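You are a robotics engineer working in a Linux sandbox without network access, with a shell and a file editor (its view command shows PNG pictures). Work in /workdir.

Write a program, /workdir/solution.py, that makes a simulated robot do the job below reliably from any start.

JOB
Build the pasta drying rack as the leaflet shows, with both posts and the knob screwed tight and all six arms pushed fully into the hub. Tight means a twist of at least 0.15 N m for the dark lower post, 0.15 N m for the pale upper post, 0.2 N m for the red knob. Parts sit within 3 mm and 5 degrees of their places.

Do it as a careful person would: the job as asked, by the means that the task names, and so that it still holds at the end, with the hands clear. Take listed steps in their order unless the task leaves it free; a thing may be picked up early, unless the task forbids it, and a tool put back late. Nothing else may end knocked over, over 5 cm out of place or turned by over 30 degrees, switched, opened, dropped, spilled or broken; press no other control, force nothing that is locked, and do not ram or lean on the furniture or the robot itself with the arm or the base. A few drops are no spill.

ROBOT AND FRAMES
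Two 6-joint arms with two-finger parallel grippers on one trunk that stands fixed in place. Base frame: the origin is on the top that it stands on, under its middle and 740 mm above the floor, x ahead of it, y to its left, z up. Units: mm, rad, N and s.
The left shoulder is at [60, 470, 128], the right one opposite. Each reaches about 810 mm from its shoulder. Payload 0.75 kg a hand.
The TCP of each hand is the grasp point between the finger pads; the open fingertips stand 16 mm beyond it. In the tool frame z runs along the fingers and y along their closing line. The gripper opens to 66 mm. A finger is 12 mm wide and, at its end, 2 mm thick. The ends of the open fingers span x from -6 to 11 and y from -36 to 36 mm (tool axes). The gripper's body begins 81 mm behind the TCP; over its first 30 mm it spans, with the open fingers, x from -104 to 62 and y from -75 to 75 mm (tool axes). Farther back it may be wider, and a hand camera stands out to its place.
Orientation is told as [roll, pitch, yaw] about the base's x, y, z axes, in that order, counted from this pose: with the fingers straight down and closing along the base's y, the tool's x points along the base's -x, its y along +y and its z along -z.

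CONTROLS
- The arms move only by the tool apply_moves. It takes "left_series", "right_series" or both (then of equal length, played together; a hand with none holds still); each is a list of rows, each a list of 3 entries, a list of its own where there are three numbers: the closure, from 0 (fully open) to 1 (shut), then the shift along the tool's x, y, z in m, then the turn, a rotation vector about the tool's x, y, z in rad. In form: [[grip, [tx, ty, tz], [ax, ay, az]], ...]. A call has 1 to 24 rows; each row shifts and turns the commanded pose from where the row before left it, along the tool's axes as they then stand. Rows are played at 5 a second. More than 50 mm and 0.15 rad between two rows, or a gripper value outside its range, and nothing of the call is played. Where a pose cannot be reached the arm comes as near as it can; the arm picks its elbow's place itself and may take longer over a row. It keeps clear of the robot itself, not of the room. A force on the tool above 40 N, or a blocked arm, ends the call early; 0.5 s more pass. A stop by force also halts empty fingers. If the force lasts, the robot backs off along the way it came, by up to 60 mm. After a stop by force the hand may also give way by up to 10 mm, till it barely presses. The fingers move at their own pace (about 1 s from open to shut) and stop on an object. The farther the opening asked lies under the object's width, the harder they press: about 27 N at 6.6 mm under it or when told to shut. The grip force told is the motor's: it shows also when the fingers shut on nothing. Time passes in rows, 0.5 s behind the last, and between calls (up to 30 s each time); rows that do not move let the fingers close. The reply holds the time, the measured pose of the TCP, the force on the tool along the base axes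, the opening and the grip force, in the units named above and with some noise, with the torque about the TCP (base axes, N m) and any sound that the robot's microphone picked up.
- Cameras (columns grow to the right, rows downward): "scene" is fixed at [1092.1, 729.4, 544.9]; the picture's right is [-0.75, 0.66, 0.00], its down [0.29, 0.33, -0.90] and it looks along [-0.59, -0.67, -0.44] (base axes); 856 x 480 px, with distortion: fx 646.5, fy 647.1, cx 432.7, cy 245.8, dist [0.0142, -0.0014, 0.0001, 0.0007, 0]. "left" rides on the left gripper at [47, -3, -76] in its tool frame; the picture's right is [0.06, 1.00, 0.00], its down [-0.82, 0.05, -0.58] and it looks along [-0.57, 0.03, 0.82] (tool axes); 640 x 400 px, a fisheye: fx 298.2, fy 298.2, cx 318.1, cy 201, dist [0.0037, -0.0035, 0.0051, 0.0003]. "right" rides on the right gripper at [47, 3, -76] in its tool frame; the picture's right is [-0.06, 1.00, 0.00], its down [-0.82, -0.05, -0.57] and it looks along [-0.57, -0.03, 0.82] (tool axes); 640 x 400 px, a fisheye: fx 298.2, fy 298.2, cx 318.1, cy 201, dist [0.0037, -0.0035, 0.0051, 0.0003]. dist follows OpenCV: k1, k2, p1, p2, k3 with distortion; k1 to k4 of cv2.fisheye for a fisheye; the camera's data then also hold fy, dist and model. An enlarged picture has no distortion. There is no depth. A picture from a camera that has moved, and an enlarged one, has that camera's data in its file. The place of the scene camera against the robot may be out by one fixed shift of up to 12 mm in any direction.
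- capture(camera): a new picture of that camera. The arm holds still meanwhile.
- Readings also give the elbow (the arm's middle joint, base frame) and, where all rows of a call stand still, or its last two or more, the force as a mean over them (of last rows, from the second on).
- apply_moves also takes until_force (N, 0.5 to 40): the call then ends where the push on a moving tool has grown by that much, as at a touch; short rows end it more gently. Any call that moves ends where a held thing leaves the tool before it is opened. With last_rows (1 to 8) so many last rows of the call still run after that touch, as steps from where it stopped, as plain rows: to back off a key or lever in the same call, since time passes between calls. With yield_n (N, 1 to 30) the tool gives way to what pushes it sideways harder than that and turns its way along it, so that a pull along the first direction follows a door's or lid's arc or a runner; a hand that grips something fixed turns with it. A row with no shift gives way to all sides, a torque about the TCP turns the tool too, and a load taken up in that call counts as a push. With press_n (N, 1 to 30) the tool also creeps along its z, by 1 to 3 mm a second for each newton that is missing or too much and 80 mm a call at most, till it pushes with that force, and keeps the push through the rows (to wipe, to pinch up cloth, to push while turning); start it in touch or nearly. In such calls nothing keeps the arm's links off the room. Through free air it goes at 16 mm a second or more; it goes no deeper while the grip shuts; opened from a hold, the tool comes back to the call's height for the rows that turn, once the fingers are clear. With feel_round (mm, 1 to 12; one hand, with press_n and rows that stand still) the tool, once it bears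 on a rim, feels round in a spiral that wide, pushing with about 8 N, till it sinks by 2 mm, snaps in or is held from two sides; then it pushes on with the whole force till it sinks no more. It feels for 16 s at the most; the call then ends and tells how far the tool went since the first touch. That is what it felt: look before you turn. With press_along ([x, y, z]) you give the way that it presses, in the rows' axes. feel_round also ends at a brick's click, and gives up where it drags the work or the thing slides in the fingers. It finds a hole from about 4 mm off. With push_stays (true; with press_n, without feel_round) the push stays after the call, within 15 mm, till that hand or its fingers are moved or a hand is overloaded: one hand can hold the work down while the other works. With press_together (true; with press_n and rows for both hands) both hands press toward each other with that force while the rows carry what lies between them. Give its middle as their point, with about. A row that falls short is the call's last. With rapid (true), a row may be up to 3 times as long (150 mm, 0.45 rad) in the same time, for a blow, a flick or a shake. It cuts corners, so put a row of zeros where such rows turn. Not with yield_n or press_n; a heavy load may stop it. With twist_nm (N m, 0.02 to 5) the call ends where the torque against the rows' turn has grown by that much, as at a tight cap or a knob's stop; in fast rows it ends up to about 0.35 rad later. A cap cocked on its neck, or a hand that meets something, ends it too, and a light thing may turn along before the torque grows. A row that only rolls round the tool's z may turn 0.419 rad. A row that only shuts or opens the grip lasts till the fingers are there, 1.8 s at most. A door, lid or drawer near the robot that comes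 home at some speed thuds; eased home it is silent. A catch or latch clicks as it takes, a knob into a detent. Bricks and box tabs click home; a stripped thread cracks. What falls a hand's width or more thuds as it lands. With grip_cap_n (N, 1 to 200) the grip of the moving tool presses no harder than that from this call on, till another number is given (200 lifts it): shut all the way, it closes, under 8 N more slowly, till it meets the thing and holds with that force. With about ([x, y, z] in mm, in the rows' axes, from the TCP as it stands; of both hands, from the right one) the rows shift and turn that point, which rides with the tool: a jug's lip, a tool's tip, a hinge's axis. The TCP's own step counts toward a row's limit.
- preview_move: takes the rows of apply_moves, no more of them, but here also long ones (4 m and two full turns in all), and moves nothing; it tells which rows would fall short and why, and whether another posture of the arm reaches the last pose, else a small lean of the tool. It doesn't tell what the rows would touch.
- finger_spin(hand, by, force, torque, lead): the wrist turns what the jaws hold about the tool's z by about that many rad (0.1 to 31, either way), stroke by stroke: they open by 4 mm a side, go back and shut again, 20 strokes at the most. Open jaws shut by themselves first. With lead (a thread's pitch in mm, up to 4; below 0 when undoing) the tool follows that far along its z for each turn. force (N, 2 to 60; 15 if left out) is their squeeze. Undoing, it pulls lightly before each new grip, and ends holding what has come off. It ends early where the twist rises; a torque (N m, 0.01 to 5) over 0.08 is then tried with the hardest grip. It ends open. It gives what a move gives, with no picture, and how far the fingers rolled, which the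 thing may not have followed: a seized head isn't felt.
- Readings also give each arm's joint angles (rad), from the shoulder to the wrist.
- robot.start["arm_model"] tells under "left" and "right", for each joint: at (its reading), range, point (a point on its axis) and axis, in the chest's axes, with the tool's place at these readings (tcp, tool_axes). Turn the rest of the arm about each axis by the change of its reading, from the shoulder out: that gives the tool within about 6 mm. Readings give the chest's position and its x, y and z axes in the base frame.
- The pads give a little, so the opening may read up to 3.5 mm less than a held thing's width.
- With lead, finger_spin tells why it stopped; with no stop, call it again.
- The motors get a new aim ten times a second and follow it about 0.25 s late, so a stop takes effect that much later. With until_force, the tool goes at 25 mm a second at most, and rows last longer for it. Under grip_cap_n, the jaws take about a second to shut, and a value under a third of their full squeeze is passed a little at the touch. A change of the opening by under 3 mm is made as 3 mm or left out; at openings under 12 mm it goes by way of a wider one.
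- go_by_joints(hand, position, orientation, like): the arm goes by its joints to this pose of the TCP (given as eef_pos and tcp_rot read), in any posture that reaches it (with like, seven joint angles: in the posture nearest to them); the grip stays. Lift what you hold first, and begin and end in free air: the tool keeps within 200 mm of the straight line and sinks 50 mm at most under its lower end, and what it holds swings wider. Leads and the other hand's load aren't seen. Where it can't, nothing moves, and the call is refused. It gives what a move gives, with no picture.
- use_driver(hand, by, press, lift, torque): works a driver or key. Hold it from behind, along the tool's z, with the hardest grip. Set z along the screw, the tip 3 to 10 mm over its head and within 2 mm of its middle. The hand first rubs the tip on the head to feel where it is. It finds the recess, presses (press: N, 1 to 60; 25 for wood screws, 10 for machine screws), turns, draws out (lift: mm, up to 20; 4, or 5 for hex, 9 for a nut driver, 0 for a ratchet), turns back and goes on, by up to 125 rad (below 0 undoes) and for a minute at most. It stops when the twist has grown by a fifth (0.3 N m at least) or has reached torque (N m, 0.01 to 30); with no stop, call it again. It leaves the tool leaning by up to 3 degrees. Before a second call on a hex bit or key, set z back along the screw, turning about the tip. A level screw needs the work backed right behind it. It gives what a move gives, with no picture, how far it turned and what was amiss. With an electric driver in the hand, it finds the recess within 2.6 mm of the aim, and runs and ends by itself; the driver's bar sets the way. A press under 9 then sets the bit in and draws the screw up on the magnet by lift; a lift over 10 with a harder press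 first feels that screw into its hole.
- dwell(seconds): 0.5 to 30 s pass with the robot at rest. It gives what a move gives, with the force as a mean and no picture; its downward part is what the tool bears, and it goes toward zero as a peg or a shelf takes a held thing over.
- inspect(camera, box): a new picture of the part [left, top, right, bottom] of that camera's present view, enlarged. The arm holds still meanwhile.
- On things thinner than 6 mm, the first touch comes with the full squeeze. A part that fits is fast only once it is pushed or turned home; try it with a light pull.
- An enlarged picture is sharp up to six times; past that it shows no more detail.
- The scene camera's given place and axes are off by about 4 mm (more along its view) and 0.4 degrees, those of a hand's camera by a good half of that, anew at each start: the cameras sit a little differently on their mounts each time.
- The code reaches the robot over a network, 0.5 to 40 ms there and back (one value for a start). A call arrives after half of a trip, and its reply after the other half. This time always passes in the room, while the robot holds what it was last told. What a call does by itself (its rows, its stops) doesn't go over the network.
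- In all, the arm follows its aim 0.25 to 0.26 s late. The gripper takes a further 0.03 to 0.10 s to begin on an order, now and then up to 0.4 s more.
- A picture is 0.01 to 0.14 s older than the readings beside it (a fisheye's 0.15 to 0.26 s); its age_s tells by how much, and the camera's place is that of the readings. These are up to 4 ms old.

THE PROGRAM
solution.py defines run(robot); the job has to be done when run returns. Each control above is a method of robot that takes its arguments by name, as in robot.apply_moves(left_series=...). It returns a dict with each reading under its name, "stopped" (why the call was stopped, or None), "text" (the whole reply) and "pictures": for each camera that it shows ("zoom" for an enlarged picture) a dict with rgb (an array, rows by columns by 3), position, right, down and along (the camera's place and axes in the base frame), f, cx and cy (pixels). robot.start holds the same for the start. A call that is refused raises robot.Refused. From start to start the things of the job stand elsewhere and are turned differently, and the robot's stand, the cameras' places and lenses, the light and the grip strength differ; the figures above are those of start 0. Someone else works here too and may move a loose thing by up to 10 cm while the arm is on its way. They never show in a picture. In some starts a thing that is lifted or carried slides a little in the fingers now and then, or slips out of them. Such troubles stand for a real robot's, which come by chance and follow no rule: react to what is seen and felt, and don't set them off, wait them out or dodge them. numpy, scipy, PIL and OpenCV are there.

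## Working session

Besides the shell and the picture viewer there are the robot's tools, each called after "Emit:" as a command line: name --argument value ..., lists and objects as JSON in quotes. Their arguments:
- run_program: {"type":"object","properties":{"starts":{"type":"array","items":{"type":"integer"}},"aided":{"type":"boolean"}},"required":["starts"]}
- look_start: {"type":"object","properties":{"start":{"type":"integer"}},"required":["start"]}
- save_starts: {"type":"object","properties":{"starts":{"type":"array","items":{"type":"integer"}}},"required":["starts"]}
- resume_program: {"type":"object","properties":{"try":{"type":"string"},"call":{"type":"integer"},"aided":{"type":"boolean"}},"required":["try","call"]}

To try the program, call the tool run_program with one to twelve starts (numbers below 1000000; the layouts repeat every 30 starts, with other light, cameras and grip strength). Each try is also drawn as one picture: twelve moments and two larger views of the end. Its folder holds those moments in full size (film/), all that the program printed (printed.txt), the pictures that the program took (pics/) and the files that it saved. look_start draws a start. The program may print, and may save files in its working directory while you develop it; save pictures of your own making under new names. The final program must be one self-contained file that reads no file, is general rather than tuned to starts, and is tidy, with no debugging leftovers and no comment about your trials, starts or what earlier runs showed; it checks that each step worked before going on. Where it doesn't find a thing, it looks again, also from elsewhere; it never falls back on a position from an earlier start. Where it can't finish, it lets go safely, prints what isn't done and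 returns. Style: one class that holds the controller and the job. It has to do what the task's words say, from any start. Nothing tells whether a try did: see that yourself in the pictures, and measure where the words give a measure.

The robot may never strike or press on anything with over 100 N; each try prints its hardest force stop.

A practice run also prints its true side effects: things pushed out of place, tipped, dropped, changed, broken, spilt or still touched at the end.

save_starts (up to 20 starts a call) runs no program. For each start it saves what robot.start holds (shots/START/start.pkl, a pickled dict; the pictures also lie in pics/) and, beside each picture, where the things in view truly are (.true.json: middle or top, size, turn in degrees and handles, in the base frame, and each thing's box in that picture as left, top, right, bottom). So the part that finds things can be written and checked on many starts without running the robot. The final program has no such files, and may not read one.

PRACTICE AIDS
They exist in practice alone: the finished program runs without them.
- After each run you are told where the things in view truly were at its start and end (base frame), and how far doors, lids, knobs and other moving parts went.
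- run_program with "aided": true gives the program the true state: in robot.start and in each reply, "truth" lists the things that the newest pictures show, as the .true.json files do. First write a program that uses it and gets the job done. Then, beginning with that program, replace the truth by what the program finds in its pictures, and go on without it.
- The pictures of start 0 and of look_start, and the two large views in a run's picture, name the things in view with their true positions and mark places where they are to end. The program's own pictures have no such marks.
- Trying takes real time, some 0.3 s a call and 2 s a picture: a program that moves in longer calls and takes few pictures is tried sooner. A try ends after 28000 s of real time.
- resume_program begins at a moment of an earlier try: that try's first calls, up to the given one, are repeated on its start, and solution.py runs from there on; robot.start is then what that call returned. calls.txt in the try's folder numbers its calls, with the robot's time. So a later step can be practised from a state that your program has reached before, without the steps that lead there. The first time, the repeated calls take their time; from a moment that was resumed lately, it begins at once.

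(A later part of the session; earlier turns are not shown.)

```bash
cd /workdir && cat src/a_head.py src/b_shapes.py src/c_views.py
```

```text
"""Builds the pasta drying rack with two soft arms, guided by fitting the parts' outlines to camera pictures."""
from types import SimpleNamespace as Record

import cv2
import numpy as np
from scipy.spatial import cKDTree
from scipy.spatial.transform import Rotation

EX, EY, EZ = np.eye(3)
DOWN = np.diag([-1.0, 1.0, -1.0])
rad = np.radians
norm = np.linalg.norm


# ---------------------------------------------------------------- poses (4 x 4 matrices, mm)

def unit(v):
    return v / (norm(v, axis=-1, keepdims=True) + 1e-12)


def turn(v):
    """Rotation matrix of a rotation vector."""
    angle = float(np.sqrt(v[0] * v[0] + v[1] * v[1] + v[2] * v[2]))
    if angle < 1e-12:
        return np.eye(3)
    k = np.array([[0, -v[2], v[1]], [v[2], 0, -v[0]], [-v[1], v[0], 0]]) / angle
    return np.eye(3) + np.sin(angle) * k + (1 - np.cos(angle)) * k @ k


def rotvec(r):
    return Rotation.from_matrix(r[:3, :3]).as_rotvec()


def pose(p=(0, 0, 0), r=None):
    t = np.eye(4)
    t[:3, 3] = p
    if r is not None:
        t[:3, :3] = r
    return t


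def inv(t):
    return pose(-t[:3, :3].T @ t[:3, 3], t[:3, :3].T)


def apply(t, points):
    return np.asarray(points, float) @ t[:3, :3].T + t[:3, 3]


def shifted(t, d):
    return pose(t[:3, 3] + d, t[:3, :3])


def turned(t, v, about):
    """The pose t turned by the rotation vector v about a point, all in the base frame."""
    r = turn(v)
    return pose(r @ (t[:3, 3] - about) + about, r @ t[:3, :3])


def swing(a, b):
    """The shortest rotation vector that takes direction a to direction b."""
    axis = np.cross(a, b)
    return unit(axis) * np.arctan2(norm(axis), np.dot(a, b))


def frame(z, x):
    """Axes with the given z and an x as near as possible to the given one."""
    z = unit(np.asarray(z, float))
    y = unit(np.cross(z, x))
    return np.column_stack([np.cross(y, z), y, z])


def heading(angle):
    return np.array([np.cos(angle), np.sin(angle), 0.0])


def azimuth(v):
    return float(np.arctan2(v[1], v[0]))


def wrap(angle, period=2 * np.pi):
    return (angle + period / 2) % period - period / 2


def blend(a, b, s):
    return pose(a[:3, 3] + s * (b[:3, 3] - a[:3, 3]), a[:3, :3] @ turn(s * rotvec(a[:3, :3].T @ b[:3, :3])))


# ---------------------------------------------------------------- the parts' shapes

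def stud(base, top):
    return [(3.8, base, "steel"), (3.8, top - 1.0, "steel"), (3.0, top, "steel"), (0, top, "steel")]


def lathe(material, points, tip=()):
    return [(r, z, material) for r, z in points] + list(tip)


# Turned profiles (radius, height, material of the stretch that ends there), bottom to top.
PROFILES = {
    "foot": lathe("marble", [(0, 3), (80, 3), (80, 21.5), (77.5, 24), (3.8, 24)], stud(24, 37)[1:]),
    "dark": lathe("dark", [(0, 0), (17, 0), (17, 15), (14.5, 23), (14.5, 88), (16, 94), (16, 100), (3.8, 100)],
                  stud(100, 113)[1:]),
    "pale": lathe("pale", [(0, 0), (13.5, 0), (13.5, 15), (12, 22), (12, 82), (15, 88), (15, 90), (6, 90), (6, 123),
                           (4.5, 124.5), (3.8, 124.5)], stud(124.5, 137)[1:]),
    "knob": lathe("red", [(0, 0), (12, 0), (12, 14), (17, 18), (17, 28), (12, 33), (0, 33)]),
    "hub": lathe("dark", [(30, 26), (15, 26), (15, 36), (6.5, 36), (6.5, 30)]),
    "arm": lathe("pale", [(0, -70), (4.9, -70), (6, -68.8), (6, 68.8), (4.9, 70), (0, 70)]),
}
HUB_FLAT, HUB_SIDE, HOLE_Z, HOLE_MOUTH, HOLE_BORE = 30.0, 26.0, 13.0, 7.8, 6.2
HOLES = np.array([heading(rad(60 * k)) for k in range(6)])
TRAY_HALF, TRAY_CORNER, TRAY_RIM, TRAY_FLOOR = np.array([140.0, 110.0]), 16.0, 13.2, 5.0
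SPAN = {"foot": (0, 37, 80), "dark": (0, 113, 17), "pale": (0, 137, 15), "knob": (0, 33, 17), "hub": (0, 36, 35),
        "arm": (-70, 70, 6), "tray": (0, TRAY_RIM, 175), "finger": (0, 16, 12), "leaflet": (0, 265, 250)}
THICKNESS = {"foot": 15, "dark": 8, "pale": 6, "knob": 8, "hub": 8, "arm": 4, "tray": 15, "finger": 3, "leaflet": 5}
ROUGHNESS = {"tray": 2.0, "leaflet": 2.5, "foot": 0.3}
NAMES = {"foot": "foot", "dark": "lower post", "pale": "upper post", "hub": "hub", "knob": "knob", "arm": "wooden arm"}
CRADLES_X, CRADLE_Z = (-4, 46, 96), 23.0
LEAFLET_HALF, LEAFLET_DEPTH, LEAFLET_LENGTH, LEAFLET_EDGE = 211.0, 193.0, 302.0, np.array([0, 0, 5.0])
LEAFLET_UP, LEAFLET_OUT = np.array([-0.5, 0, 0.866]), np.array([0.866, 0, 0.5])
# Cylinders (radius, bottom, top) that together enclose each part.
CYLINDERS = {"foot": [(80, 0, 24), (4, 24, 37)], "dark": [(17, 0, 23), (14.5, 23, 88), (16, 88, 100), (4, 100, 113)],
             "pale": [(13.5, 0, 22), (12, 22, 82), (15, 82, 90), (6, 90, 137)], "knob": [(12, 0, 15), (17, 15, 33)],
             "hub": [(34.6, 0, 26), (15, 26, 36)], "arm": [(6, -70, 70)]}
COLOUR_OF = {"foot": "marble", "dark": "dark", "pale": "pale", "knob": "red", "hub": "dark", "arm": "pale",
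             "tray": "blue", "finger": "black", "leaflet": "marble"}
# The corners of a fingertip as its own camera sees them, with y counted from the pad.
FINGERTIP = np.array([(12.9, 8.9, -2.7), (9.6, 1.2, 14.25), (9.35, 0.0, 14.8), (-0.4, 0.0, 14.55), (-6.3, 1.3, -2.7)])


def part(kind, *links):
    return Record(kind=kind, links=list(links), at=chained(links))


def middle(body):
    low, high, _ = SPAN[body.kind]
    return apply(body.at, [0, 0, (low + high) / 2])


def bound(kind):
    low, high, radius = SPAN[kind]
    return float(np.hypot((high - low) / 2, radius))


def tray_distance(p):
    d = np.abs(p[..., :2]) - TRAY_HALF + TRAY_CORNER
    return norm(np.maximum(d, 0), axis=-1) + np.minimum(d.max(-1), 0) - TRAY_CORNER


def cylinder_distance(p, radius, low, high):
    d = np.stack([np.hypot(p[..., 0], p[..., 1]) - radius, np.abs(p[..., 2] - (low + high) / 2) - (high - low) / 2], -1)
    return norm(np.maximum(d, 0), axis=-1) + np.minimum(d.max(-1), 0)


def distance(body, points):
    """How far the points lie outside a body, in mm."""
    p = apply(inv(body.at), points)
    x, y, z = np.moveaxis(p, -1, 0)
    if body.kind == "leaflet":
        d = np.stack([(p - LEAFLET_EDGE) @ LEAFLET_OUT, np.abs(y) - LEAFLET_HALF, z - SPAN["leaflet"][1],
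                      -x - LEAFLET_DEPTH], -1)
        return norm(np.maximum(d, 0), axis=-1) + np.minimum(d.max(-1), 0)
    if body.kind == "tray":
        edge = tray_distance(p)
        rim = np.hypot(edge + 2, np.maximum(z + 2 - TRAY_RIM, 0)) - 2
        cradles = np.stack([np.abs((np.clip(x, -28, 120) + 29) % 50 - 25) + np.abs(x - np.clip(x, -28, 120)) - 10,
                            np.abs(np.abs(y) - 45) - 4, z - CRADLE_Z], -1)
        peg = cylinder_distance(p - [-90, 55 * np.sign(body.at[1, 3]), 0], 3.5, 0, 20)
        return np.min([rim, np.maximum(edge, z - TRAY_FLOOR), norm(np.maximum(cradles, 0), axis=-1), peg], axis=0)
    return np.min([cylinder_distance(p, *piece) for piece in CYLINDERS[body.kind]], axis=0)


def skin(kind):
    """Points all over a part, in its own frame."""
    around = np.array([heading(rad(30 * k)) for k in range(12)])
    return np.vstack([around[::1 if radius > 10 else 3] * radius + EZ * z for radius, low, high in CYLINDERS[kind]
                      for z in np.linspace(low, high, int((high - low) / 14) + 2)])


def inside(kind, p, depth):
    """Which points (in the part's own frame) lie that deep within it."""
    z = p[..., 2]
    low, high, _ = SPAN[kind]
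    within = (z > low + depth) & (z < high - depth)
    if kind == "tray":
        return within & (tray_distance(p) < -depth) & ((z < TRAY_FLOOR - depth) | (tray_distance(p) > depth - 4))
    r = np.hypot(p[..., 0], p[..., 1])
    if kind == "hub":
        flat = np.abs(p @ HOLES[:3].T).max(-1)
        return within & (r > 6.5 + depth) & (((flat < HUB_FLAT - depth) & (z < HUB_SIDE - depth)) | (r < 15 - depth))
    radii, heights = np.array([row[:2] for row in PROFILES[kind][1:-1]]).T
    heights = heights + 1e-4 * np.arange(len(heights))
    return within & (r < np.minimum(np.interp(z - depth, heights, radii), np.interp(z + depth, heights, radii)) - depth)


def line_points(a, b, outward, step):
    n = max(1, int(norm(b - a) / step))
    s = (np.arange(n) + 0.5) / n
    return a + s[:, None] * (b - a), np.tile(unit(b - a), (n, 1)), np.tile(outward, (n, 1))


def ring(radius, step):
    n = int(np.clip(2 * np.pi * radius / step, 10, 160))
    a = (np.arange(n) + 0.5) * 2 * np.pi / n
    return np.column_stack([np.cos(a), np.sin(a), 0 * a]), np.column_stack([-np.sin(a), np.cos(a), 0 * a])


def lathe_outline(profile, eye, step):
    rz = np.array([row[:2] for row in profile], float)
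    along = unit(np.diff(rz, axis=0))
    normal = np.column_stack([along[:, 1], -along[:, 0]])
    reach, bearing = np.hypot(eye[0], eye[1]), azimuth(eye)
    for i, (nr, nz) in enumerate(normal):
        if nr < 0.3 or norm(rz[i + 1] - rz[i]) < 2.5:
            continue
        c = (nr * rz[i, 0] - nz * (eye[2] - rz[i, 1])) / (nr * reach + 1e-9)
        for side in (-1, 1) if abs(c) < 1 else ():
            e = heading(bearing + side * np.arccos(c))
            ends = [e * r + EZ * z for r, z in rz[i:i + 2]]
            yield *line_points(*ends, e * nr + EZ * nz, step), True, profile[i + 1][2]
    for i in range(1, len(rz) - 1):
        bend = along[i - 1, 0] * along[i, 1] - along[i - 1, 1] * along[i, 0]
        if rz[i, 0] < 2 or bend <= 0:
            continue
        e, tangent = ring(rz[i, 0], step)
        p = e * rz[i, 0] + EZ * rz[i, 1]
        faces = [e * nr + EZ * nz for nr, nz in normal[i - 1:i + 1]]
        front = [(face * unit(eye - p)).sum(1) for face in faces]
        rim = (front[0] > 0) != (front[1] > 0)
        crease = (np.minimum(*front) > 0.12) & (bend > 0.5)
        for keep, is_rim in ((rim, True), (crease, False)):
            yield p[keep], tangent[keep], (faces[0] + faces[1])[keep], is_rim, profile[i][2]


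def hub_outline(eye, step):
    corners = [heading(rad(60 * k - 30)) * HUB_FLAT / np.cos(rad(30)) for k in range(7)]
    front = HOLES @ eye > HUB_FLAT
    top = EZ * HUB_SIDE
    for k in range(6):
        a, b, out = corners[k], corners[k + 1], HOLES[k]
        edges = [(a, b, out - EZ, eye[2] < 0), (a + top, b + top, out + EZ, eye[2] > HUB_SIDE),
                 (a, a + top, out + HOLES[k - 1], front[k - 1])]
        for start, end, outward, other in edges:
            if front[k] or other:
                yield *line_points(start, end, outward, step), bool(front[k] != other), "dark"
        centre = out * HUB_FLAT + EZ * HOLE_Z
        if unit(eye - centre) @ out > 0.3:
            e, tangent = ring(HOLE_MOUTH, step * 0.7)
            axes = frame(out, EZ)
            yield centre + e @ axes.T * HOLE_MOUTH, tangent @ axes.T, e @ axes.T, False, "dark"


def tray_outline(eye, step):
    """On the far sides the round rim shows against the table, on the near sides the foot of the wall."""
    bead = 2.0
    inner = TRAY_HALF - TRAY_CORNER
    points, outward = [], []
    for k in range(4):
        centre = np.append(inner * [(1, 1), (-1, 1), (-1, -1), (1, -1)][k], 0)
        following = np.append(inner * [(-1, 1), (-1, -1), (1, -1), (1, 1)][k], 0)
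        for a in (22, 45, 68):
            outward.append(heading(rad(90 * k + a)))
            points.append(centre)
        side = line_points(centre, following, heading(rad(90 * k + 90)), step * 1.5)
        points += list(side[0])
        outward += list(side[2])
    outward = np.array(outward)
    p = np.array(points) + outward * (TRAY_CORNER - bead) + EZ * (TRAY_RIM - bead)
    tangent = np.cross(EZ, outward)
    normal = unit(np.cross(tangent, eye - p))
    normal *= np.sign((normal * outward).sum(1))[:, None]
    near = normal[:, 2:] < -0.15
    yield np.where(near, p * [1, 1, 0] + outward * 1.3 + EZ * 1.5, p + normal * (bead + 0.4)), tangent, normal, True, "blue"


def leaflet_outline(step):
    corners = [LEAFLET_EDGE + EY * LEAFLET_HALF * side + LEAFLET_UP * LEAFLET_LENGTH * top
               for side, top in ((-1, 0), (1, 0), (1, 1), (-1, 1))]
    for k, outward in enumerate((-LEAFLET_UP, EY, LEAFLET_UP, -EY)):
        yield *line_points(corners[k], corners[(k + 1) % 4], outward, step), True, "marble"


def finger_outline(step):
    for a, b, outward in zip(FINGERTIP, FINGERTIP[1:], (EX, EZ, EZ - EY, -EX - EY)):
        yield *line_points(a, b, outward, step), True, "black"


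def outline(kind, eye, step):
    """Points, tangents and outward directions of the edges that show from eye, all in the part's frame."""
    if kind == "tray":
        pieces = list(tray_outline(eye, step))
    elif kind == "leaflet":
        pieces = list(leaflet_outline(step))
    elif kind == "finger":
        pieces = list(finger_outline(step))
    else:
        pieces = list(lathe_outline(PROFILES[kind], eye, step))
        if kind == "hub":
            pieces += list(hub_outline(eye, step))
    counts = [len(piece[0]) for piece in pieces]
    return Record(point=np.vstack([piece[0] for piece in pieces]), tangent=np.vstack([piece[1] for piece in pieces]),
                  outward=np.vstack([piece[2] for piece in pieces]),
                  rim=np.repeat([piece[3] for piece in pieces], counts),
                  material=np.repeat([piece[4] for piece in pieces], counts))


def hidden(points, eye, bodies):
    """Which points one of the bodies hides from eye."""
    ray, length = unit(eye - points), norm(eye - points, axis=1)
    result = np.zeros(len(points), bool)
    for body in bodies:
        if body.kind == "leaflet":
            far, near = (apply(inv(body.at), p) - LEAFLET_EDGE for p in (points, eye))
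            crossing = far + (near - far) * ((far @ LEAFLET_OUT) / ((far - near) @ LEAFLET_OUT))[:, None]
            result |= ((far @ LEAFLET_OUT * np.sign(near @ LEAFLET_OUT) < -2) & (np.abs(crossing[:, 1]) < LEAFLET_HALF)
                       & (crossing @ LEAFLET_UP < LEAFLET_LENGTH))
            continue
        centre, radius = middle(body), bound(body.kind) + 1
        nearest = ((centre - points) * ray).sum(1)
        half = np.sqrt(np.maximum(radius ** 2 - ((centre - points) ** 2).sum(1) + nearest ** 2, 0))
        start, end = np.maximum(nearest - half, 0.8), np.minimum(nearest + half, length)
        test = (end > start) & ~result
        if body.kind in ("tray", "finger") or not test.any():
            continue
        s = np.linspace(0, 1, 48) ** 1.5
        depth = start[test, None] + (end - start)[test, None] * s
        samples = apply(inv(body.at), points[test, None] + ray[test, None] * depth[..., None])
        result[test] = inside(body.kind, samples, 0.25).any(1)
    return result


# ---------------------------------------------------------------- pictures

def make_view(picture):
    axes = np.column_stack([picture["right"], picture["down"], picture["along"]]).astype(float)
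    return Record(rgb=np.asarray(picture["rgb"]), told=pose(picture["position"], Rotation.from_matrix(axes).as_matrix()),
                  focal=np.array([picture["f"], picture.get("fy", picture["f"])], float),
                  centre=np.array([picture["cx"], picture["cy"]], float), model=picture.get("model", "pinhole"),
                  dist=np.asarray(picture.get("dist", np.zeros(5)), float))


def to_pixels(view, local):
    """Pixels of points given in the camera's own frame."""
    xy, z = local[..., :2], local[..., 2:]
    k = view.dist
    if view.model == "fisheye":
        r = norm(xy, axis=-1, keepdims=True) + 1e-9
        t = np.arctan2(r, z)
        xy = xy / r * t * (1 + t ** 2 * (k[0] + t ** 2 * (k[1] + t ** 2 * (k[2] + t ** 2 * k[3]))))
    else:
        xy = xy / np.maximum(z, 1.0)
        if view.model == "radial":
            x, y = xy[..., 0], xy[..., 1]
            r2 = np.minimum(x * x + y * y, 2.0)
            gain = 1 + r2 * (k[0] + r2 * (k[1] + r2 * k[4]))
            xy = np.stack([x * gain + 2 * k[2] * x * y + k[3] * (r2 + 2 * x * x),
                           y * gain + k[2] * (r2 + 2 * y * y) + 2 * k[3] * x * y], -1)
    return view.centre + xy * view.focal


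def project(view, camera, points):
    return to_pixels(view, apply(inv(camera), points))


def in_picture(view, pixels, margin=0.0):
    size = np.array(view.rgb.shape[1::-1])
    fits = ((pixels >= margin) & (pixels <= size - 1 - margin)).all(-1)
    if view.model == "fisheye":
        fits &= norm(pixels - view.centre, axis=-1) < 1.07 * view.focal[0] - margin
    return fits


def sample(image, pixels):
    flat = pixels.reshape(-1, 2).astype(np.float32)
    grid = np.pad(flat, ((0, -len(flat) % 512 or 512), (0, 0))).reshape(-1, 512, 2)
    values = cv2.remap(image, grid, None, cv2.INTER_LINEAR, borderMode=cv2.BORDER_REPLICATE)
    return values.reshape((-1,) + image.shape[2:])[:len(flat)].reshape(pixels.shape[:-1] + image.shape[2:])


# Colours as (ln red/green, ln green/blue, ln brightness) against the table's: mean, spread, slope of first on second.
COLOURS = [
    ("table", (0.0, 0.0, -0.05), (0.018, 0.03, 0.22), 0.3),
    ("table", (0.01, 0.02, -0.6), (0.025, 0.06, 0.35), 0.3),
    ("marble", (-0.05, -0.12, 0.1), (0.022, 0.04, 0.25), 0.3),
    ("marble", (-0.03, -0.06, -0.3), (0.022, 0.05, 0.3), 0.3),
    ("blue", (-0.25, -0.37, -0.7), (0.04, 0.07, 0.4), 0.6),
    ("pale", (0.11, 0.14, -0.1), (0.03, 0.07, 0.3), 0.45),
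    ("pale", (0.17, 0.23, -0.6), (0.035, 0.1, 0.3), 0.45),
    ("dark", (0.28, 0.05, -1.2), (0.05, 0.14, 0.4), 0.4),
    ("dark", (0.11, -0.08, -0.5), (0.04, 0.05, 0.3), 0.4),
    ("red", (0.9, 0.0, -0.9), (0.18, 0.14, 0.5), 0.0),
    ("black", (-0.03, -0.03, -1.6), (0.04, 0.12, 0.5), 0.3),
]
MATERIALS = ["table", "marble", "blue", "pale", "dark", "red", "black"]


def colour_coordinates(rgb, table):
    v = np.log(rgb + np.float32(4)) - np.log(table + 4).astype(np.float32)
    return v[..., 0] - v[..., 1], v[..., 1] - v[..., 2], v @ np.float32([0.3, 0.5, 0.2])


def table_colour(view):
    """The colour of the table top in a camera's whole picture."""
    grid = np.mgrid[345:690:4, -560:560:4, 0:1].reshape(3, -1).T
    pixels = project(view, view.told, grid)
    rgb = sample(view.rgb, pixels[in_picture(view, pixels, 3)]).astype(float)
    a, b, _ = colour_coordinates(rgb, np.ones(3))
    plain = (rgb.max(1) > 100) & (a + b > 0.1) & (a < 0.2)
    return np.median(rgb[plain], axis=0) if plain.sum() > 200 else None


def read_picture(view, table):
    """Adds to a view the chance of each material at each pixel, and the image in which edges are sought."""
    a, b, y = colour_coordinates(cv2.GaussianBlur(view.rgb.astype(np.float32), (0, 0), 0.8), table)
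    plain = (np.abs(a) < 0.03) & (np.abs(b) < 0.05) & (y > -0.5)
    if plain.mean() > 0.05:
        y = y - np.percentile(y[plain], 65)
    noise = 0.012 * np.exp(-np.clip(y, -2.5, 0) * 0.8)
    chance = {name: 0 for name in MATERIALS}
    for name, mean, spread, slope in COLOURS:
        sa, sb = np.hypot(spread[0], noise), np.hypot(spread[1], noise)
        d = ((a - mean[0] - slope * (b - mean[1])) / sa) ** 2 + ((b - mean[1]) / sb) ** 2 + ((y - mean[2]) / spread[2]) ** 2
        chance[name] = chance[name] + (1 + d / 12) ** -7 / (sa * sb * spread[2])
    total = sum(chance.values()) + 0.5
    view.chance = {name: (value / total).astype(np.float32) for name, value in chance.items()}
    v = np.log(view.rgb.astype(np.float32) + 25)
    view.tones = cv2.GaussianBlur(v + 1.5 * (v - v.mean(2, keepdims=True)), (0, 0), 0.6)
    return view
```

```bash
cd /workdir && cat src/d_fit.py src/e_arm.py src/f_grasps.py
```

```text
# ---------------------------------------------------------------- what is known, and how surely

def make_belief():
    """A Kalman filter over links. A link is a pose (six unknowns, along its own axes) or an arm (twelve: a lasting
    and a wandering error of each joint's reading). Cameras and parts are placed by chains of links."""
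    return Record(links=[], covariance=np.zeros((0, 0)))


def link(at, belief=None, arm=None):
    item = Record(at=at.copy(), belief=belief, arm=arm, errors=np.zeros(12))
    if belief is not None:
        first, size = len(belief.covariance), 12 if arm else 6
        item.index = slice(first, first + size)
        belief.links.append(item)
        belief.covariance = np.pad(belief.covariance, (0, size))
    return item


def chained(links):
    t = np.eye(4)
    for item in links:
        t = t @ item.at
    return t


def blur(item, shift, tilt, axes=np.eye(3), about=None):
    """Makes a link less sure by a shift (mm) and a tilt (degrees); axes and about are in the link's parent frame."""
    r = item.at[:3, :3].T @ axes
    lever = np.zeros(3) if about is None else -apply(inv(item.at), about)
    turns = r * rad(tilt)
    factor = np.block([[r * shift, np.cross(turns.T, lever).T], [np.zeros((3, 3)), turns]])
    item.belief.covariance[item.index, item.index] += factor @ factor.T


def reset(item, at):
    """Gives a link a new pose, and drops all that was known of it."""
    item.at = at.copy()
    item.belief.covariance[item.index] = 0
    item.belief.covariance[:, item.index] = 0


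def place_tool(item):
    item.at = forward(item.arm, item.arm.q + item.errors[:6] + item.errors[6:])


def let_wander(item, keep):
    """Keeps only that share of what was known about an arm's wandering errors."""
    part, covariance = slice(item.index.start + 6, item.index.stop), item.belief.covariance
    item.errors[6:] *= keep
    covariance[part] *= keep
    covariance[:, part] *= keep
    covariance[part, part] += np.diag((1 - keep ** 2) * JOINT_WANDER ** 2)
    place_tool(item)


def snapshot(belief):
    return [(item.at.copy(), item.errors.copy()) for item in belief.links], belief.covariance.copy()


def restore(belief, state, drift=None):
    """Sets the belief back to a snapshot, or to that far from it."""
    belief.covariance = state[1].copy()
    for item, (at, errors) in zip(belief.links, state[0]):
        d = np.zeros(12) if drift is None else drift[item.index]
        if item.arm:
            item.errors = errors + d
            place_tool(item)
        else:
            item.at = at @ pose(d[:3], turn(d[3:6]))


def sensitivity(belief, links, points, directions):
    """How far points that ride on a chain of links move along the directions, for each unknown."""
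    rows, t = np.zeros((len(points), len(belief.covariance))), np.eye(4)
    for item in links:
        t = t @ item.at
        if item.belief is belief:
            twist = np.hstack([directions, np.cross(points - t[:3, 3], directions)])
            if item.arm:
                rows[:, item.index] = np.tile(twist @ jacobian(item.arm, item.arm.q + item.errors[:6]), 2)
            else:
                rows[:, item.index] = (twist.reshape(-1, 2, 3) @ t[:3, :3]).reshape(-1, 6)
    return rows


def spread(belief, links, others, point, directions=np.eye(3)):
    """The largest standard deviation (mm) of a point on one chain of links against another chain."""
    points = np.tile(point, (len(directions), 1))
    rows = sensitivity(belief, links, points, directions) - sensitivity(belief, others, points, directions)
    return float(np.sqrt(max(np.linalg.eigvalsh(rows @ belief.covariance @ rows.T)[-1], 0.0)))


# ---------------------------------------------------------------- fitting outlines to pictures

def visible_outline(view, body, bodies, spacing=5.0):
    camera = chained(view.links)
    eye = camera[:3, 3]
    if unit(middle(body) - eye) @ camera[:3, 2] < 0.1:
        return None
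    scale = view.focal[0] / max(norm(middle(body) - eye), 40.0)
    edge = outline(body.kind, apply(inv(body.at), eye), max(spacing / scale, bound(body.kind) / 45))
    world = apply(body.at, edge.point)
    pixel = project(view, camera, world)
    keep = in_picture(view, pixel, 4) & (unit(world - eye) @ camera[:3, 2] > 0.3)
    keep[keep] = ~hidden(world[keep], eye, bodies)
    if keep.sum() < 6:
        return None
    world, pixel = world[keep], pixel[keep]
    along, out = (project(view, camera, world + 0.05 * d[keep] @ body.at[:3, :3].T) - pixel
                  for d in (edge.tangent, edge.outward))
    along = unit(along)
    normal = np.column_stack([along[:, 1], -along[:, 0]])
    normal *= np.where((normal * out).sum(1) < 0, -1, 1)[:, None]
    beside = world + unit(edge.outward[keep]) @ body.at[:3, :3].T * 1.2
    backed = hidden(eye + (beside - eye) * 3, eye, [b for b in bodies if COLOUR_OF[b.kind] == COLOUR_OF[body.kind]])
    return Record(view=view, body=body, point=edge.point[keep], pixel=pixel, along=along, normal=normal, scale=scale,
                  rim=edge.rim[keep] & ~backed, material=edge.material[keep], share=keep.mean())


def material_chance(view, materials, pixels):
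    result = np.full(pixels.shape[:-1], 0.5, np.float32)
    for name in set(materials) - {"steel"}:
        result[materials == name] = sample(view.chance[name], pixels[materials == name])
    return result


def pixel_rows(belief, seen, normal):
    """The outline's pixels as the belief now has them, and how far each unknown moves them along the normals."""
    camera = chained(seen.view.links)
    world = apply(chained(seen.body.links), seen.point)
    local = apply(inv(camera), world)
    pixel = to_pixels(seen.view, local)
    slope = np.column_stack([((to_pixels(seen.view, local + 0.01 * e) - pixel) * normal).sum(1) / 0.01
                             for e in np.eye(3)]) @ camera[:3, :3].T
    return pixel, sensitivity(belief, seen.body.links, world, slope) - sensitivity(belief, seen.view.links, world, slope)


def thinned(seen, count):
    """At most about count points of an outline's rim, with the rarer directions favoured."""
    use = np.flatnonzero(seen.rim & (seen.material != "steel"))
    if len(use) > count:
        crowd = (np.abs(seen.normal[use] @ seen.normal[use].T) > 0.9).sum(1) ** -0.5
        use = use[np.unique(np.searchsorted(np.cumsum(crowd), (np.arange(count) + 0.5) / count * crowd.sum()))]
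    return Record(view=seen.view, body=seen.body, scale=seen.scale, point=seen.point[use], normal=seen.normal[use],
                  material=seen.material[use])


def search(belief, group):
    """Tries many states of the belief, along the few directions in which it leaves the outlines of one view most in
    doubt, for the one that best lays them on their colours. Returns that as rough matches, and how good it is."""
    group = [seen for seen in (thinned(seen, max(24, 110 // len(group))) for seen in group) if len(seen.point) >= 6]
    if not group:
        return [], 0.0
    parts = [[pixel_rows(belief, seen, axis) for axis in np.eye(2)] for seen in group]
    pixel = np.vstack([across[0] for across, _ in parts])
    rows = np.vstack([np.stack([across[1], down[1]], 1) for across, down in parts]).reshape(2 * len(pixel), -1)
    sizes, modes = np.linalg.eigh(rows @ belief.covariance @ rows.T)
    modes = (modes[:, -5:] * np.sqrt(np.maximum(sizes[-5:], 0))).T.reshape(5, -1, 2)
    doubt = np.sqrt((modes ** 2).sum((0, 2)).mean())
    if doubt < 1.5:
        return [], 0.0
    normal, material = (np.concatenate([getattr(seen, name) for seen in group]) for name in ("normal", "material"))
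    thickness = np.concatenate([np.full(len(seen.point), THICKNESS[seen.body.kind] * seen.scale) for seen in group])
    chance = np.random.default_rng(0)
    tried = np.zeros((1, 5))
    for width, count in ((1.4, int(np.clip(12 * doubt ** 2, 200, 2500))), (0.4, 400), (0.15, 250), (0.05, 150)):
        tried = np.vstack([tried, tried[np.arange(count) % len(tried)] + chance.normal(0, width, (count, 5))])
        at = pixel[:, None] + np.tensordot(tried, modes, 1).swapaxes(0, 1)
        depth = (normal * np.clip(np.minimum(0.5 * width * doubt, thickness), 1.5, None)[:, None])[:, None]
        gain = material_chance(group[0].view, material, at - depth) - material_chance(group[0].view, material, at + depth)
        score = gain.mean(0) - 0.003 * (tried ** 2).sum(1)
        tried = tried[np.argsort(-score)[:max(2, int(12 * width))]]
    targets = np.split(pixel + np.tensordot(tried[0], modes, 1), np.cumsum([len(seen.point) for seen in group])[:-1])
    matches = []
    for seen, target in zip(group, targets):
        noise = np.hypot(1.5, 0.12 * doubt)
        matches += [Record(view=seen.view, body=seen.body, point=seen.point, target=target, slack=4 * doubt + 6,
                           normal=np.tile(axis, (len(target), 1)), weight=np.full(len(target), 2 / len(pixel) / noise ** 2))
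                    for axis in np.eye(2)]
    return (matches if score.max() > 0.1 else []), float(score.max())


def find_edges(seen, span):
    """For each outline point the offset along its normal to the likeliest edge, and how sure that is."""
    steps = np.arange(-span - 4, span + 4.01, 0.5)
    line = seen.pixel[:, None] + seen.normal[:, None] * steps[:, None]
    tones = sum(sample(seen.view.tones, line + seen.along[:, None] * k) for k in (-1.5, 0, 1.5)) / 3
    own = material_chance(seen.view, seen.material, line)
    slope = norm(tones[:, 9:-7] - tones[:, 7:-9], axis=2)
    within, beyond = ((own[:, a:a + slope.shape[1]] + own[:, b:b + slope.shape[1]]) / 2 for a, b in ((1, 4), (12, 15)))
    covered = sample(seen.view.chance["black"], line[:, 3:3 + slope.shape[1]]) * (seen.body.kind != "finger")
    beyond = np.where(seen.rim[:, None], 1 - 0.8 * beyond, 0.3 + 0.7 * beyond)
    offsets = steps[8:-8]
    quality = slope ** 2 / (slope ** 2 + 0.035 ** 2) * np.minimum(0.15 + 1.5 * within, 1) * beyond * (1 - 0.8 * covered)
    quality[:, 1:-1] *= (slope[:, 1:-1] >= slope[:, 2:]) & (slope[:, 1:-1] >= slope[:, :-2])
    quality[:, [0, -1]] = 0
    pick = np.clip((quality * slope ** 0.3 * np.exp(-(offsets / span) ** 2)).argmax(1), 1, len(offsets) - 2)
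    rows = np.arange(len(pick))
    left, mid, right = (slope[rows, pick + k] for k in (-1, 0, 1))
    refined = np.clip(0.25 * (right - left) / np.maximum(2 * mid - left - right, 1e-6), -0.25, 0.25)
    return offsets[pick] + refined, quality[rows, pick] * np.where(seen.material == "steel", 0.5, 1.0)


def solve(belief, prior, drift, matches, rounds=3):
    """Moves the links so that outline points meet their edges (robust Gauss-Newton); returns their drift."""
    for _ in range(rounds):
        information, pull = np.zeros_like(prior[1]), np.zeros(len(drift))
        for seen in matches:
            pixel, rows = pixel_rows(belief, seen, seen.normal)
            miss = ((seen.target - pixel) * seen.normal).sum(1)
            weight = seen.weight / (1 + (miss / seen.slack) ** 2) ** 2
            information += rows.T @ (rows * weight[:, None])
            pull += rows.T @ (weight * miss)
        posterior = np.linalg.solve(np.eye(len(drift)) + prior[1] @ information, prior[1])
        drift = posterior @ (pull + information @ drift)
        restore(belief, prior, drift)
        belief.covariance = (posterior + posterior.T) / 2
    return drift


def fit(belief, views, bodies, others=(), spans=(3.0, 1.6, 0.8, 0.4, 0.0)):
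    """Updates the belief from the bodies' outlines in the views. Each body gets its support: how many of its
    outline's points were found, and how many lay open to view. The others only hide things."""
    everything = list(bodies) + [b for b in others if not any(b is body for body in bodies)]

    def outlines():
        for body in everything:
            body.at = chained(body.links)
        found = (visible_outline(view, body, everything) for view in views for body in bodies)
        return [seen for seen in found if seen is not None]

    prior, drift, rough = snapshot(belief), np.zeros(len(belief.covariance)), []
    for together in (True, False, False) if len(bodies) > 1 else (False, False):
        found = outlines()
        groups = [[seen for seen in found if seen.view is view] for view in views] if together else [[s] for s in found]
        fresh = [match for group in groups if group for match in search(belief, group)[0]]
        rough = [old for old in rough if not any(m.view is old.view and m.body is old.body for m in fresh)] + fresh
        if fresh:
            drift = solve(belief, prior, drift, rough)
        for item in (body.links[-1] for body in bodies if together and body.links[-1].belief is belief):
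            belief.covariance[item.index, item.index] += prior[1][item.index, item.index]
    for level, span in enumerate(spans):
        matches = outlines()
        for seen in matches:
            reach = np.ceil(min(max(span * seen.scale, 1 + len(spans) - level), 16.0))
            seen.offset, seen.quality = find_edges(seen, reach)
            seen.target = seen.pixel + seen.normal * seen.offset[:, None]
            noise = np.hypot(0.3, ROUGHNESS.get(seen.body.kind, 0.1) * seen.scale) + 0.25 * (reach - 2)
            seen.slack = max(0.8 * reach, 2.5 * noise)
            seen.weight = seen.quality * min(1.0, 30 / len(seen.pixel)) / noise ** 2
        drift = solve(belief, prior, drift, matches)
    for body in everything:
        body.at = chained(body.links)
    for body in bodies:
        body.support = np.zeros((len(views), 2))
    for seen in matches:
        pixel = project(seen.view, chained(seen.view.links), apply(seen.body.at, seen.point))
        miss = ((seen.target - pixel) * seen.normal).sum(1)
        good = (seen.quality > 0.3) & (np.abs(miss) < max(1.3, (0.3 + ROUGHNESS.get(seen.body.kind, 0.1)) * seen.scale))
        open_to_view = (sample(seen.view.chance["black"], pixel - 3 * seen.normal) < 0.5) | (seen.body.kind == "finger")
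        index = [view is seen.view for view in views].index(True)
        seen.body.support[index] = good.sum(), ((open_to_view & seen.rim & (seen.material != "steel")) | good).sum()


def confirmed(body):
    """Whether at least one view of the last fit bore the body out."""
    good, shown = body.support.T
    return bool(((good >= 14) & (good > 0.6 * shown)).any())

# ---------------------------------------------------------------- the arms' kinematics

JOINTS = [0, 1, 3, 4, 5, 6]
JOINT_ERROR, JOINT_WANDER = rad([1.0, 1.0, 1.2, 2.5, 2.5, 3.0]), rad([0.08, 0.12, 0.15, 0.2, 0.2, 0.2])


def about_y(a):
    c, s, o = np.cos(a), np.sin(a), np.zeros_like(a)
    return np.stack([c, o, s, o, o + 1, o, -s, o, c], -1).reshape(np.shape(a) + (3, 3))


def about_z(a):
    c, s, o = np.cos(a), np.sin(a), np.zeros_like(a)
    return np.stack([c, -s, o, s, c, o, o, o, o + 1], -1).reshape(np.shape(a) + (3, 3))


def make_arm(name, start):
    """Link lengths and conventions of one arm; joint angles are kept with the right arm's signs."""
    told = start["arm_model"][name]
    point, side = np.array(told["point"]), -np.sign(told["axis"][0][2])
    sign = np.array([-side, 1, 1, -side, 1, -side])
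    upper = point[3] - point[1]
    return Record(name=name, side=side, sign=sign, shoulder=point[1] + start["chest position"],
                  upper=norm(upper), fore=norm(point[5] - point[3]), hand=norm(told["tcp"] - point[5]),
                  lean=np.arctan2(upper @ heading(sign[0] * told["at"][0]), upper[2]) - told["at"][1],
                  limits=np.sort(np.array(told["range"])[JOINTS] * sign[:, None], axis=1))


def skeleton(arm, q):
    """Elbow, wrist and tool pose at the joint angles q."""
    waist = about_z(q[0])
    elbow = arm.shoulder + waist @ about_y(q[1] + arm.lean)[:, 2] * arm.upper
    forearm = waist @ about_y(q[1] + q[2])
    wrist = elbow + forearm[:, 2] * arm.fore
    axes = forearm @ about_z(q[3]) @ about_y(q[4]) @ about_z(q[5])
    return elbow, wrist, pose(wrist + axes[:, 2] * arm.hand, axes)


def forward(arm, q):
    return skeleton(arm, q)[2]


def jacobian(arm, q):
    """Shift and turn of the tool (base axes) per radian of each joint."""
    elbow, wrist, tool = skeleton(arm, q)
    across = about_z(q[0])[:, 1]
    axes = np.array([EZ, across, across, unit(wrist - elbow), (tool[:3, :3] @ about_z(-q[5]))[:, 1], tool[:3, 2]])
    origins = np.array([arm.shoulder, arm.shoulder, elbow, wrist, wrist, wrist])
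    return np.vstack([np.cross(axes, tool[:3, 3] - origins).T, axes.T])


def inverse(arm, tools):
    """Joint angles (elbow up, wrist bent down) for tool poses, and by how many mm the wrist could reach farther."""
    d = tools[..., :3, 3] - tools[..., :3, 2] * arm.hand - arm.shoulder
    reach = norm(d, axis=-1)
    waist = np.arctan2(d[..., 1], d[..., 0])
    at_shoulder = np.arccos(np.clip((arm.upper ** 2 + reach ** 2 - arm.fore ** 2) / (2 * arm.upper * reach), -1, 1))
    bend = np.arccos(np.clip((reach ** 2 - arm.upper ** 2 - arm.fore ** 2) / (2 * arm.upper * arm.fore), -1, 1))
    shoulder = np.arccos(d[..., 2] / reach) - at_shoulder - arm.lean
    elbow = bend + arm.lean
    r = np.swapaxes(about_z(waist) @ about_y(shoulder + elbow), -1, -2) @ tools[..., :3, :3]
    q = np.stack([waist, shoulder, elbow, np.arctan2(r[..., 1, 2], r[..., 0, 2]), np.arccos(np.clip(r[..., 2, 2], -1, 1)),
                  np.arctan2(r[..., 2, 1], -r[..., 2, 0])], -1)
    return q, arm.upper + arm.fore - reach



def joints_for(arm, tools):
    """The readings at which the tool truly has these poses, and how awkward each is (infinite if out of reach)."""
    q, spare = inverse(arm, tools)
    q = q - arm.joints.errors[:6] - arm.joints.errors[6:]
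    room = np.minimum(q - arm.limits[:, 0], arm.limits[:, 1] - q).min(-1)
    bend = q[..., 4]
    cost = (np.exp(-np.maximum(spare, 0) / 20) * 3 + np.exp(-np.maximum(room, 0) / 0.2) * 2 + 0.25 * q[..., 3] ** 2
            + 0.05 * q[..., 5] ** 2 + np.exp((0.25 - bend) / 0.2) * 2)
    return q, np.where((spare > 2.5) & (room > 0.05) & (bend > 0.25), cost, np.inf)


def true_pose(arm, q):
    return forward(arm, q + arm.joints.errors[:6] + arm.joints.errors[6:])


def box_points(low, high, step=18.0):
    axes = [np.linspace(a, b, int(np.ceil((b - a) / step)) + 1) for a, b in zip(low, high)]
    grid = np.stack(np.meshgrid(*axes), -1).reshape(-1, 3)
    return grid[(np.isclose(grid, low) | np.isclose(grid, high)).any(1)]


def finger_points():
    """Points over one finger, with y counted from its pad."""
    sections = np.array([(-70, -30, 30, 42), (-40, -29, 29, 33), (-3, -6.5, 13, 9), (15, -0.5, 9.5, 1.5)])
    levels = [(z, *(np.interp(z, sections[:, 0], sections[:, k]) for k in (1, 2, 3)))
              for z in (15, 10, 4, -3, -11, -20, -30, -42, -56)]
    return np.unique(np.vstack([box_points((low, 0, z), (high, thick, z), 14.0) for z, low, high, thick in levels]), axis=0)


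FINGER = finger_points()
HOUSING = np.vstack([box_points((-30, -72, -105), (30, 72, -72)), box_points((30, -20, -92), (62, 20, -66)),
                     box_points((-104, -25, -135), (-40, 25, -85))])


def arm_points(arm, q, opening):
    """Points over the arm and its hand, and the room (mm) that each needs round it."""
    elbow, wrist, tool = skeleton(arm, q + arm.joints.errors[:6] + arm.joints.errors[6:])
    finger = FINGER + EY * opening / 2
    joints = [arm.shoulder, elbow, wrist, apply(tool, [0, 0, -120])]
    bones = np.vstack([np.linspace(a, b, n)[1:] for a, b, n in zip(joints, joints[1:], (8, 11, 5))])
    points = np.vstack([apply(tool, np.vstack([finger, finger * [1, -1, 1], HOUSING])), bones])
    return points, np.repeat([0.0, 7.0, 42.0], [2 * len(finger), len(HOUSING), len(bones)])

# ---------------------------------------------------------------- ways of holding the parts

# Where a part is gripped: height on its axis, width there, angles between the hand and that axis (degrees), and how far
# toward the fingertips the axis may pass (mm).
SLANTS = (25, 35, 45, 55, 65)
GRIPS = {
    "foot": [(33.5, 8, (20, 30, 40, 50), (11,))],
    "dark": [(96, 32, (0,), (0,)), (60, 29, SLANTS[1:], (0, 6))],
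    "pale": [(110, 12, (0,), (0,)), (55, 24, SLANTS[1:], (0, 6, 10))],
    "knob": [(22, 34, (0,), (0,)), (23, 34, SLANTS + (120, 135, 150), (0, 5, 9))],
    "hub": [(33.5, 30, (0, 15, 25, 35, 45, 55), (11,)), (13, 60, (125, 140, 155), (3,))],
    "arm": [(along, 12, (60, 70, 80) if along > 0 else (100, 110, 120), (1, 6, 11)) for along in (-14, 14)],
}
PAD_X = 3.0


def grasps(body, coaxial):
    """Tool poses in the part's frame, with their widths and costs."""
    up = body.at[2, :3]
    first = azimuth(up) if abs(up[2]) < 0.9 and body.kind != "hub" else 0.0
    found = []
    for height, width, angles, depths in GRIPS[body.kind]:
        for angle in (a for a in angles if coaxial is None or (a == 0) == coaxial):
            for around in rad(np.arange(30, 390, 60) if width == 60 else np.arange(0, 360, 15)) + first:
                z = -np.cos(rad(angle)) * EZ - np.sin(rad(angle)) * heading(around)
                for y in (heading(around + np.pi / 2), heading(around - np.pi / 2))[:2 if angle else 1]:
                    axes = np.column_stack([np.cross(y, z), y, z])
                    if z @ up < -0.42 and abs(y @ up) < 0.3:
                        found += [(pose(EZ * height - axes @ [PAD_X * (angle > 0), 0, depth], axes), width,
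                                   0.06 * (depth - depths[0]) + 4 * abs(y @ up) + 1.5 * (1 + z @ up)) for depth in depths]
    return found


def backed(tools, length):
    """The poses drawn back along the fingers."""
    return tools @ pose(-EZ * length)


def lifted(tools, height):
    return pose(EZ * height) @ tools


def spun(at, count=24):
    """A pose turned about its own z in even steps."""
    return np.array([at @ pose(r=turn(EZ * 2 * np.pi * k / count)) for k in range(count)])
```

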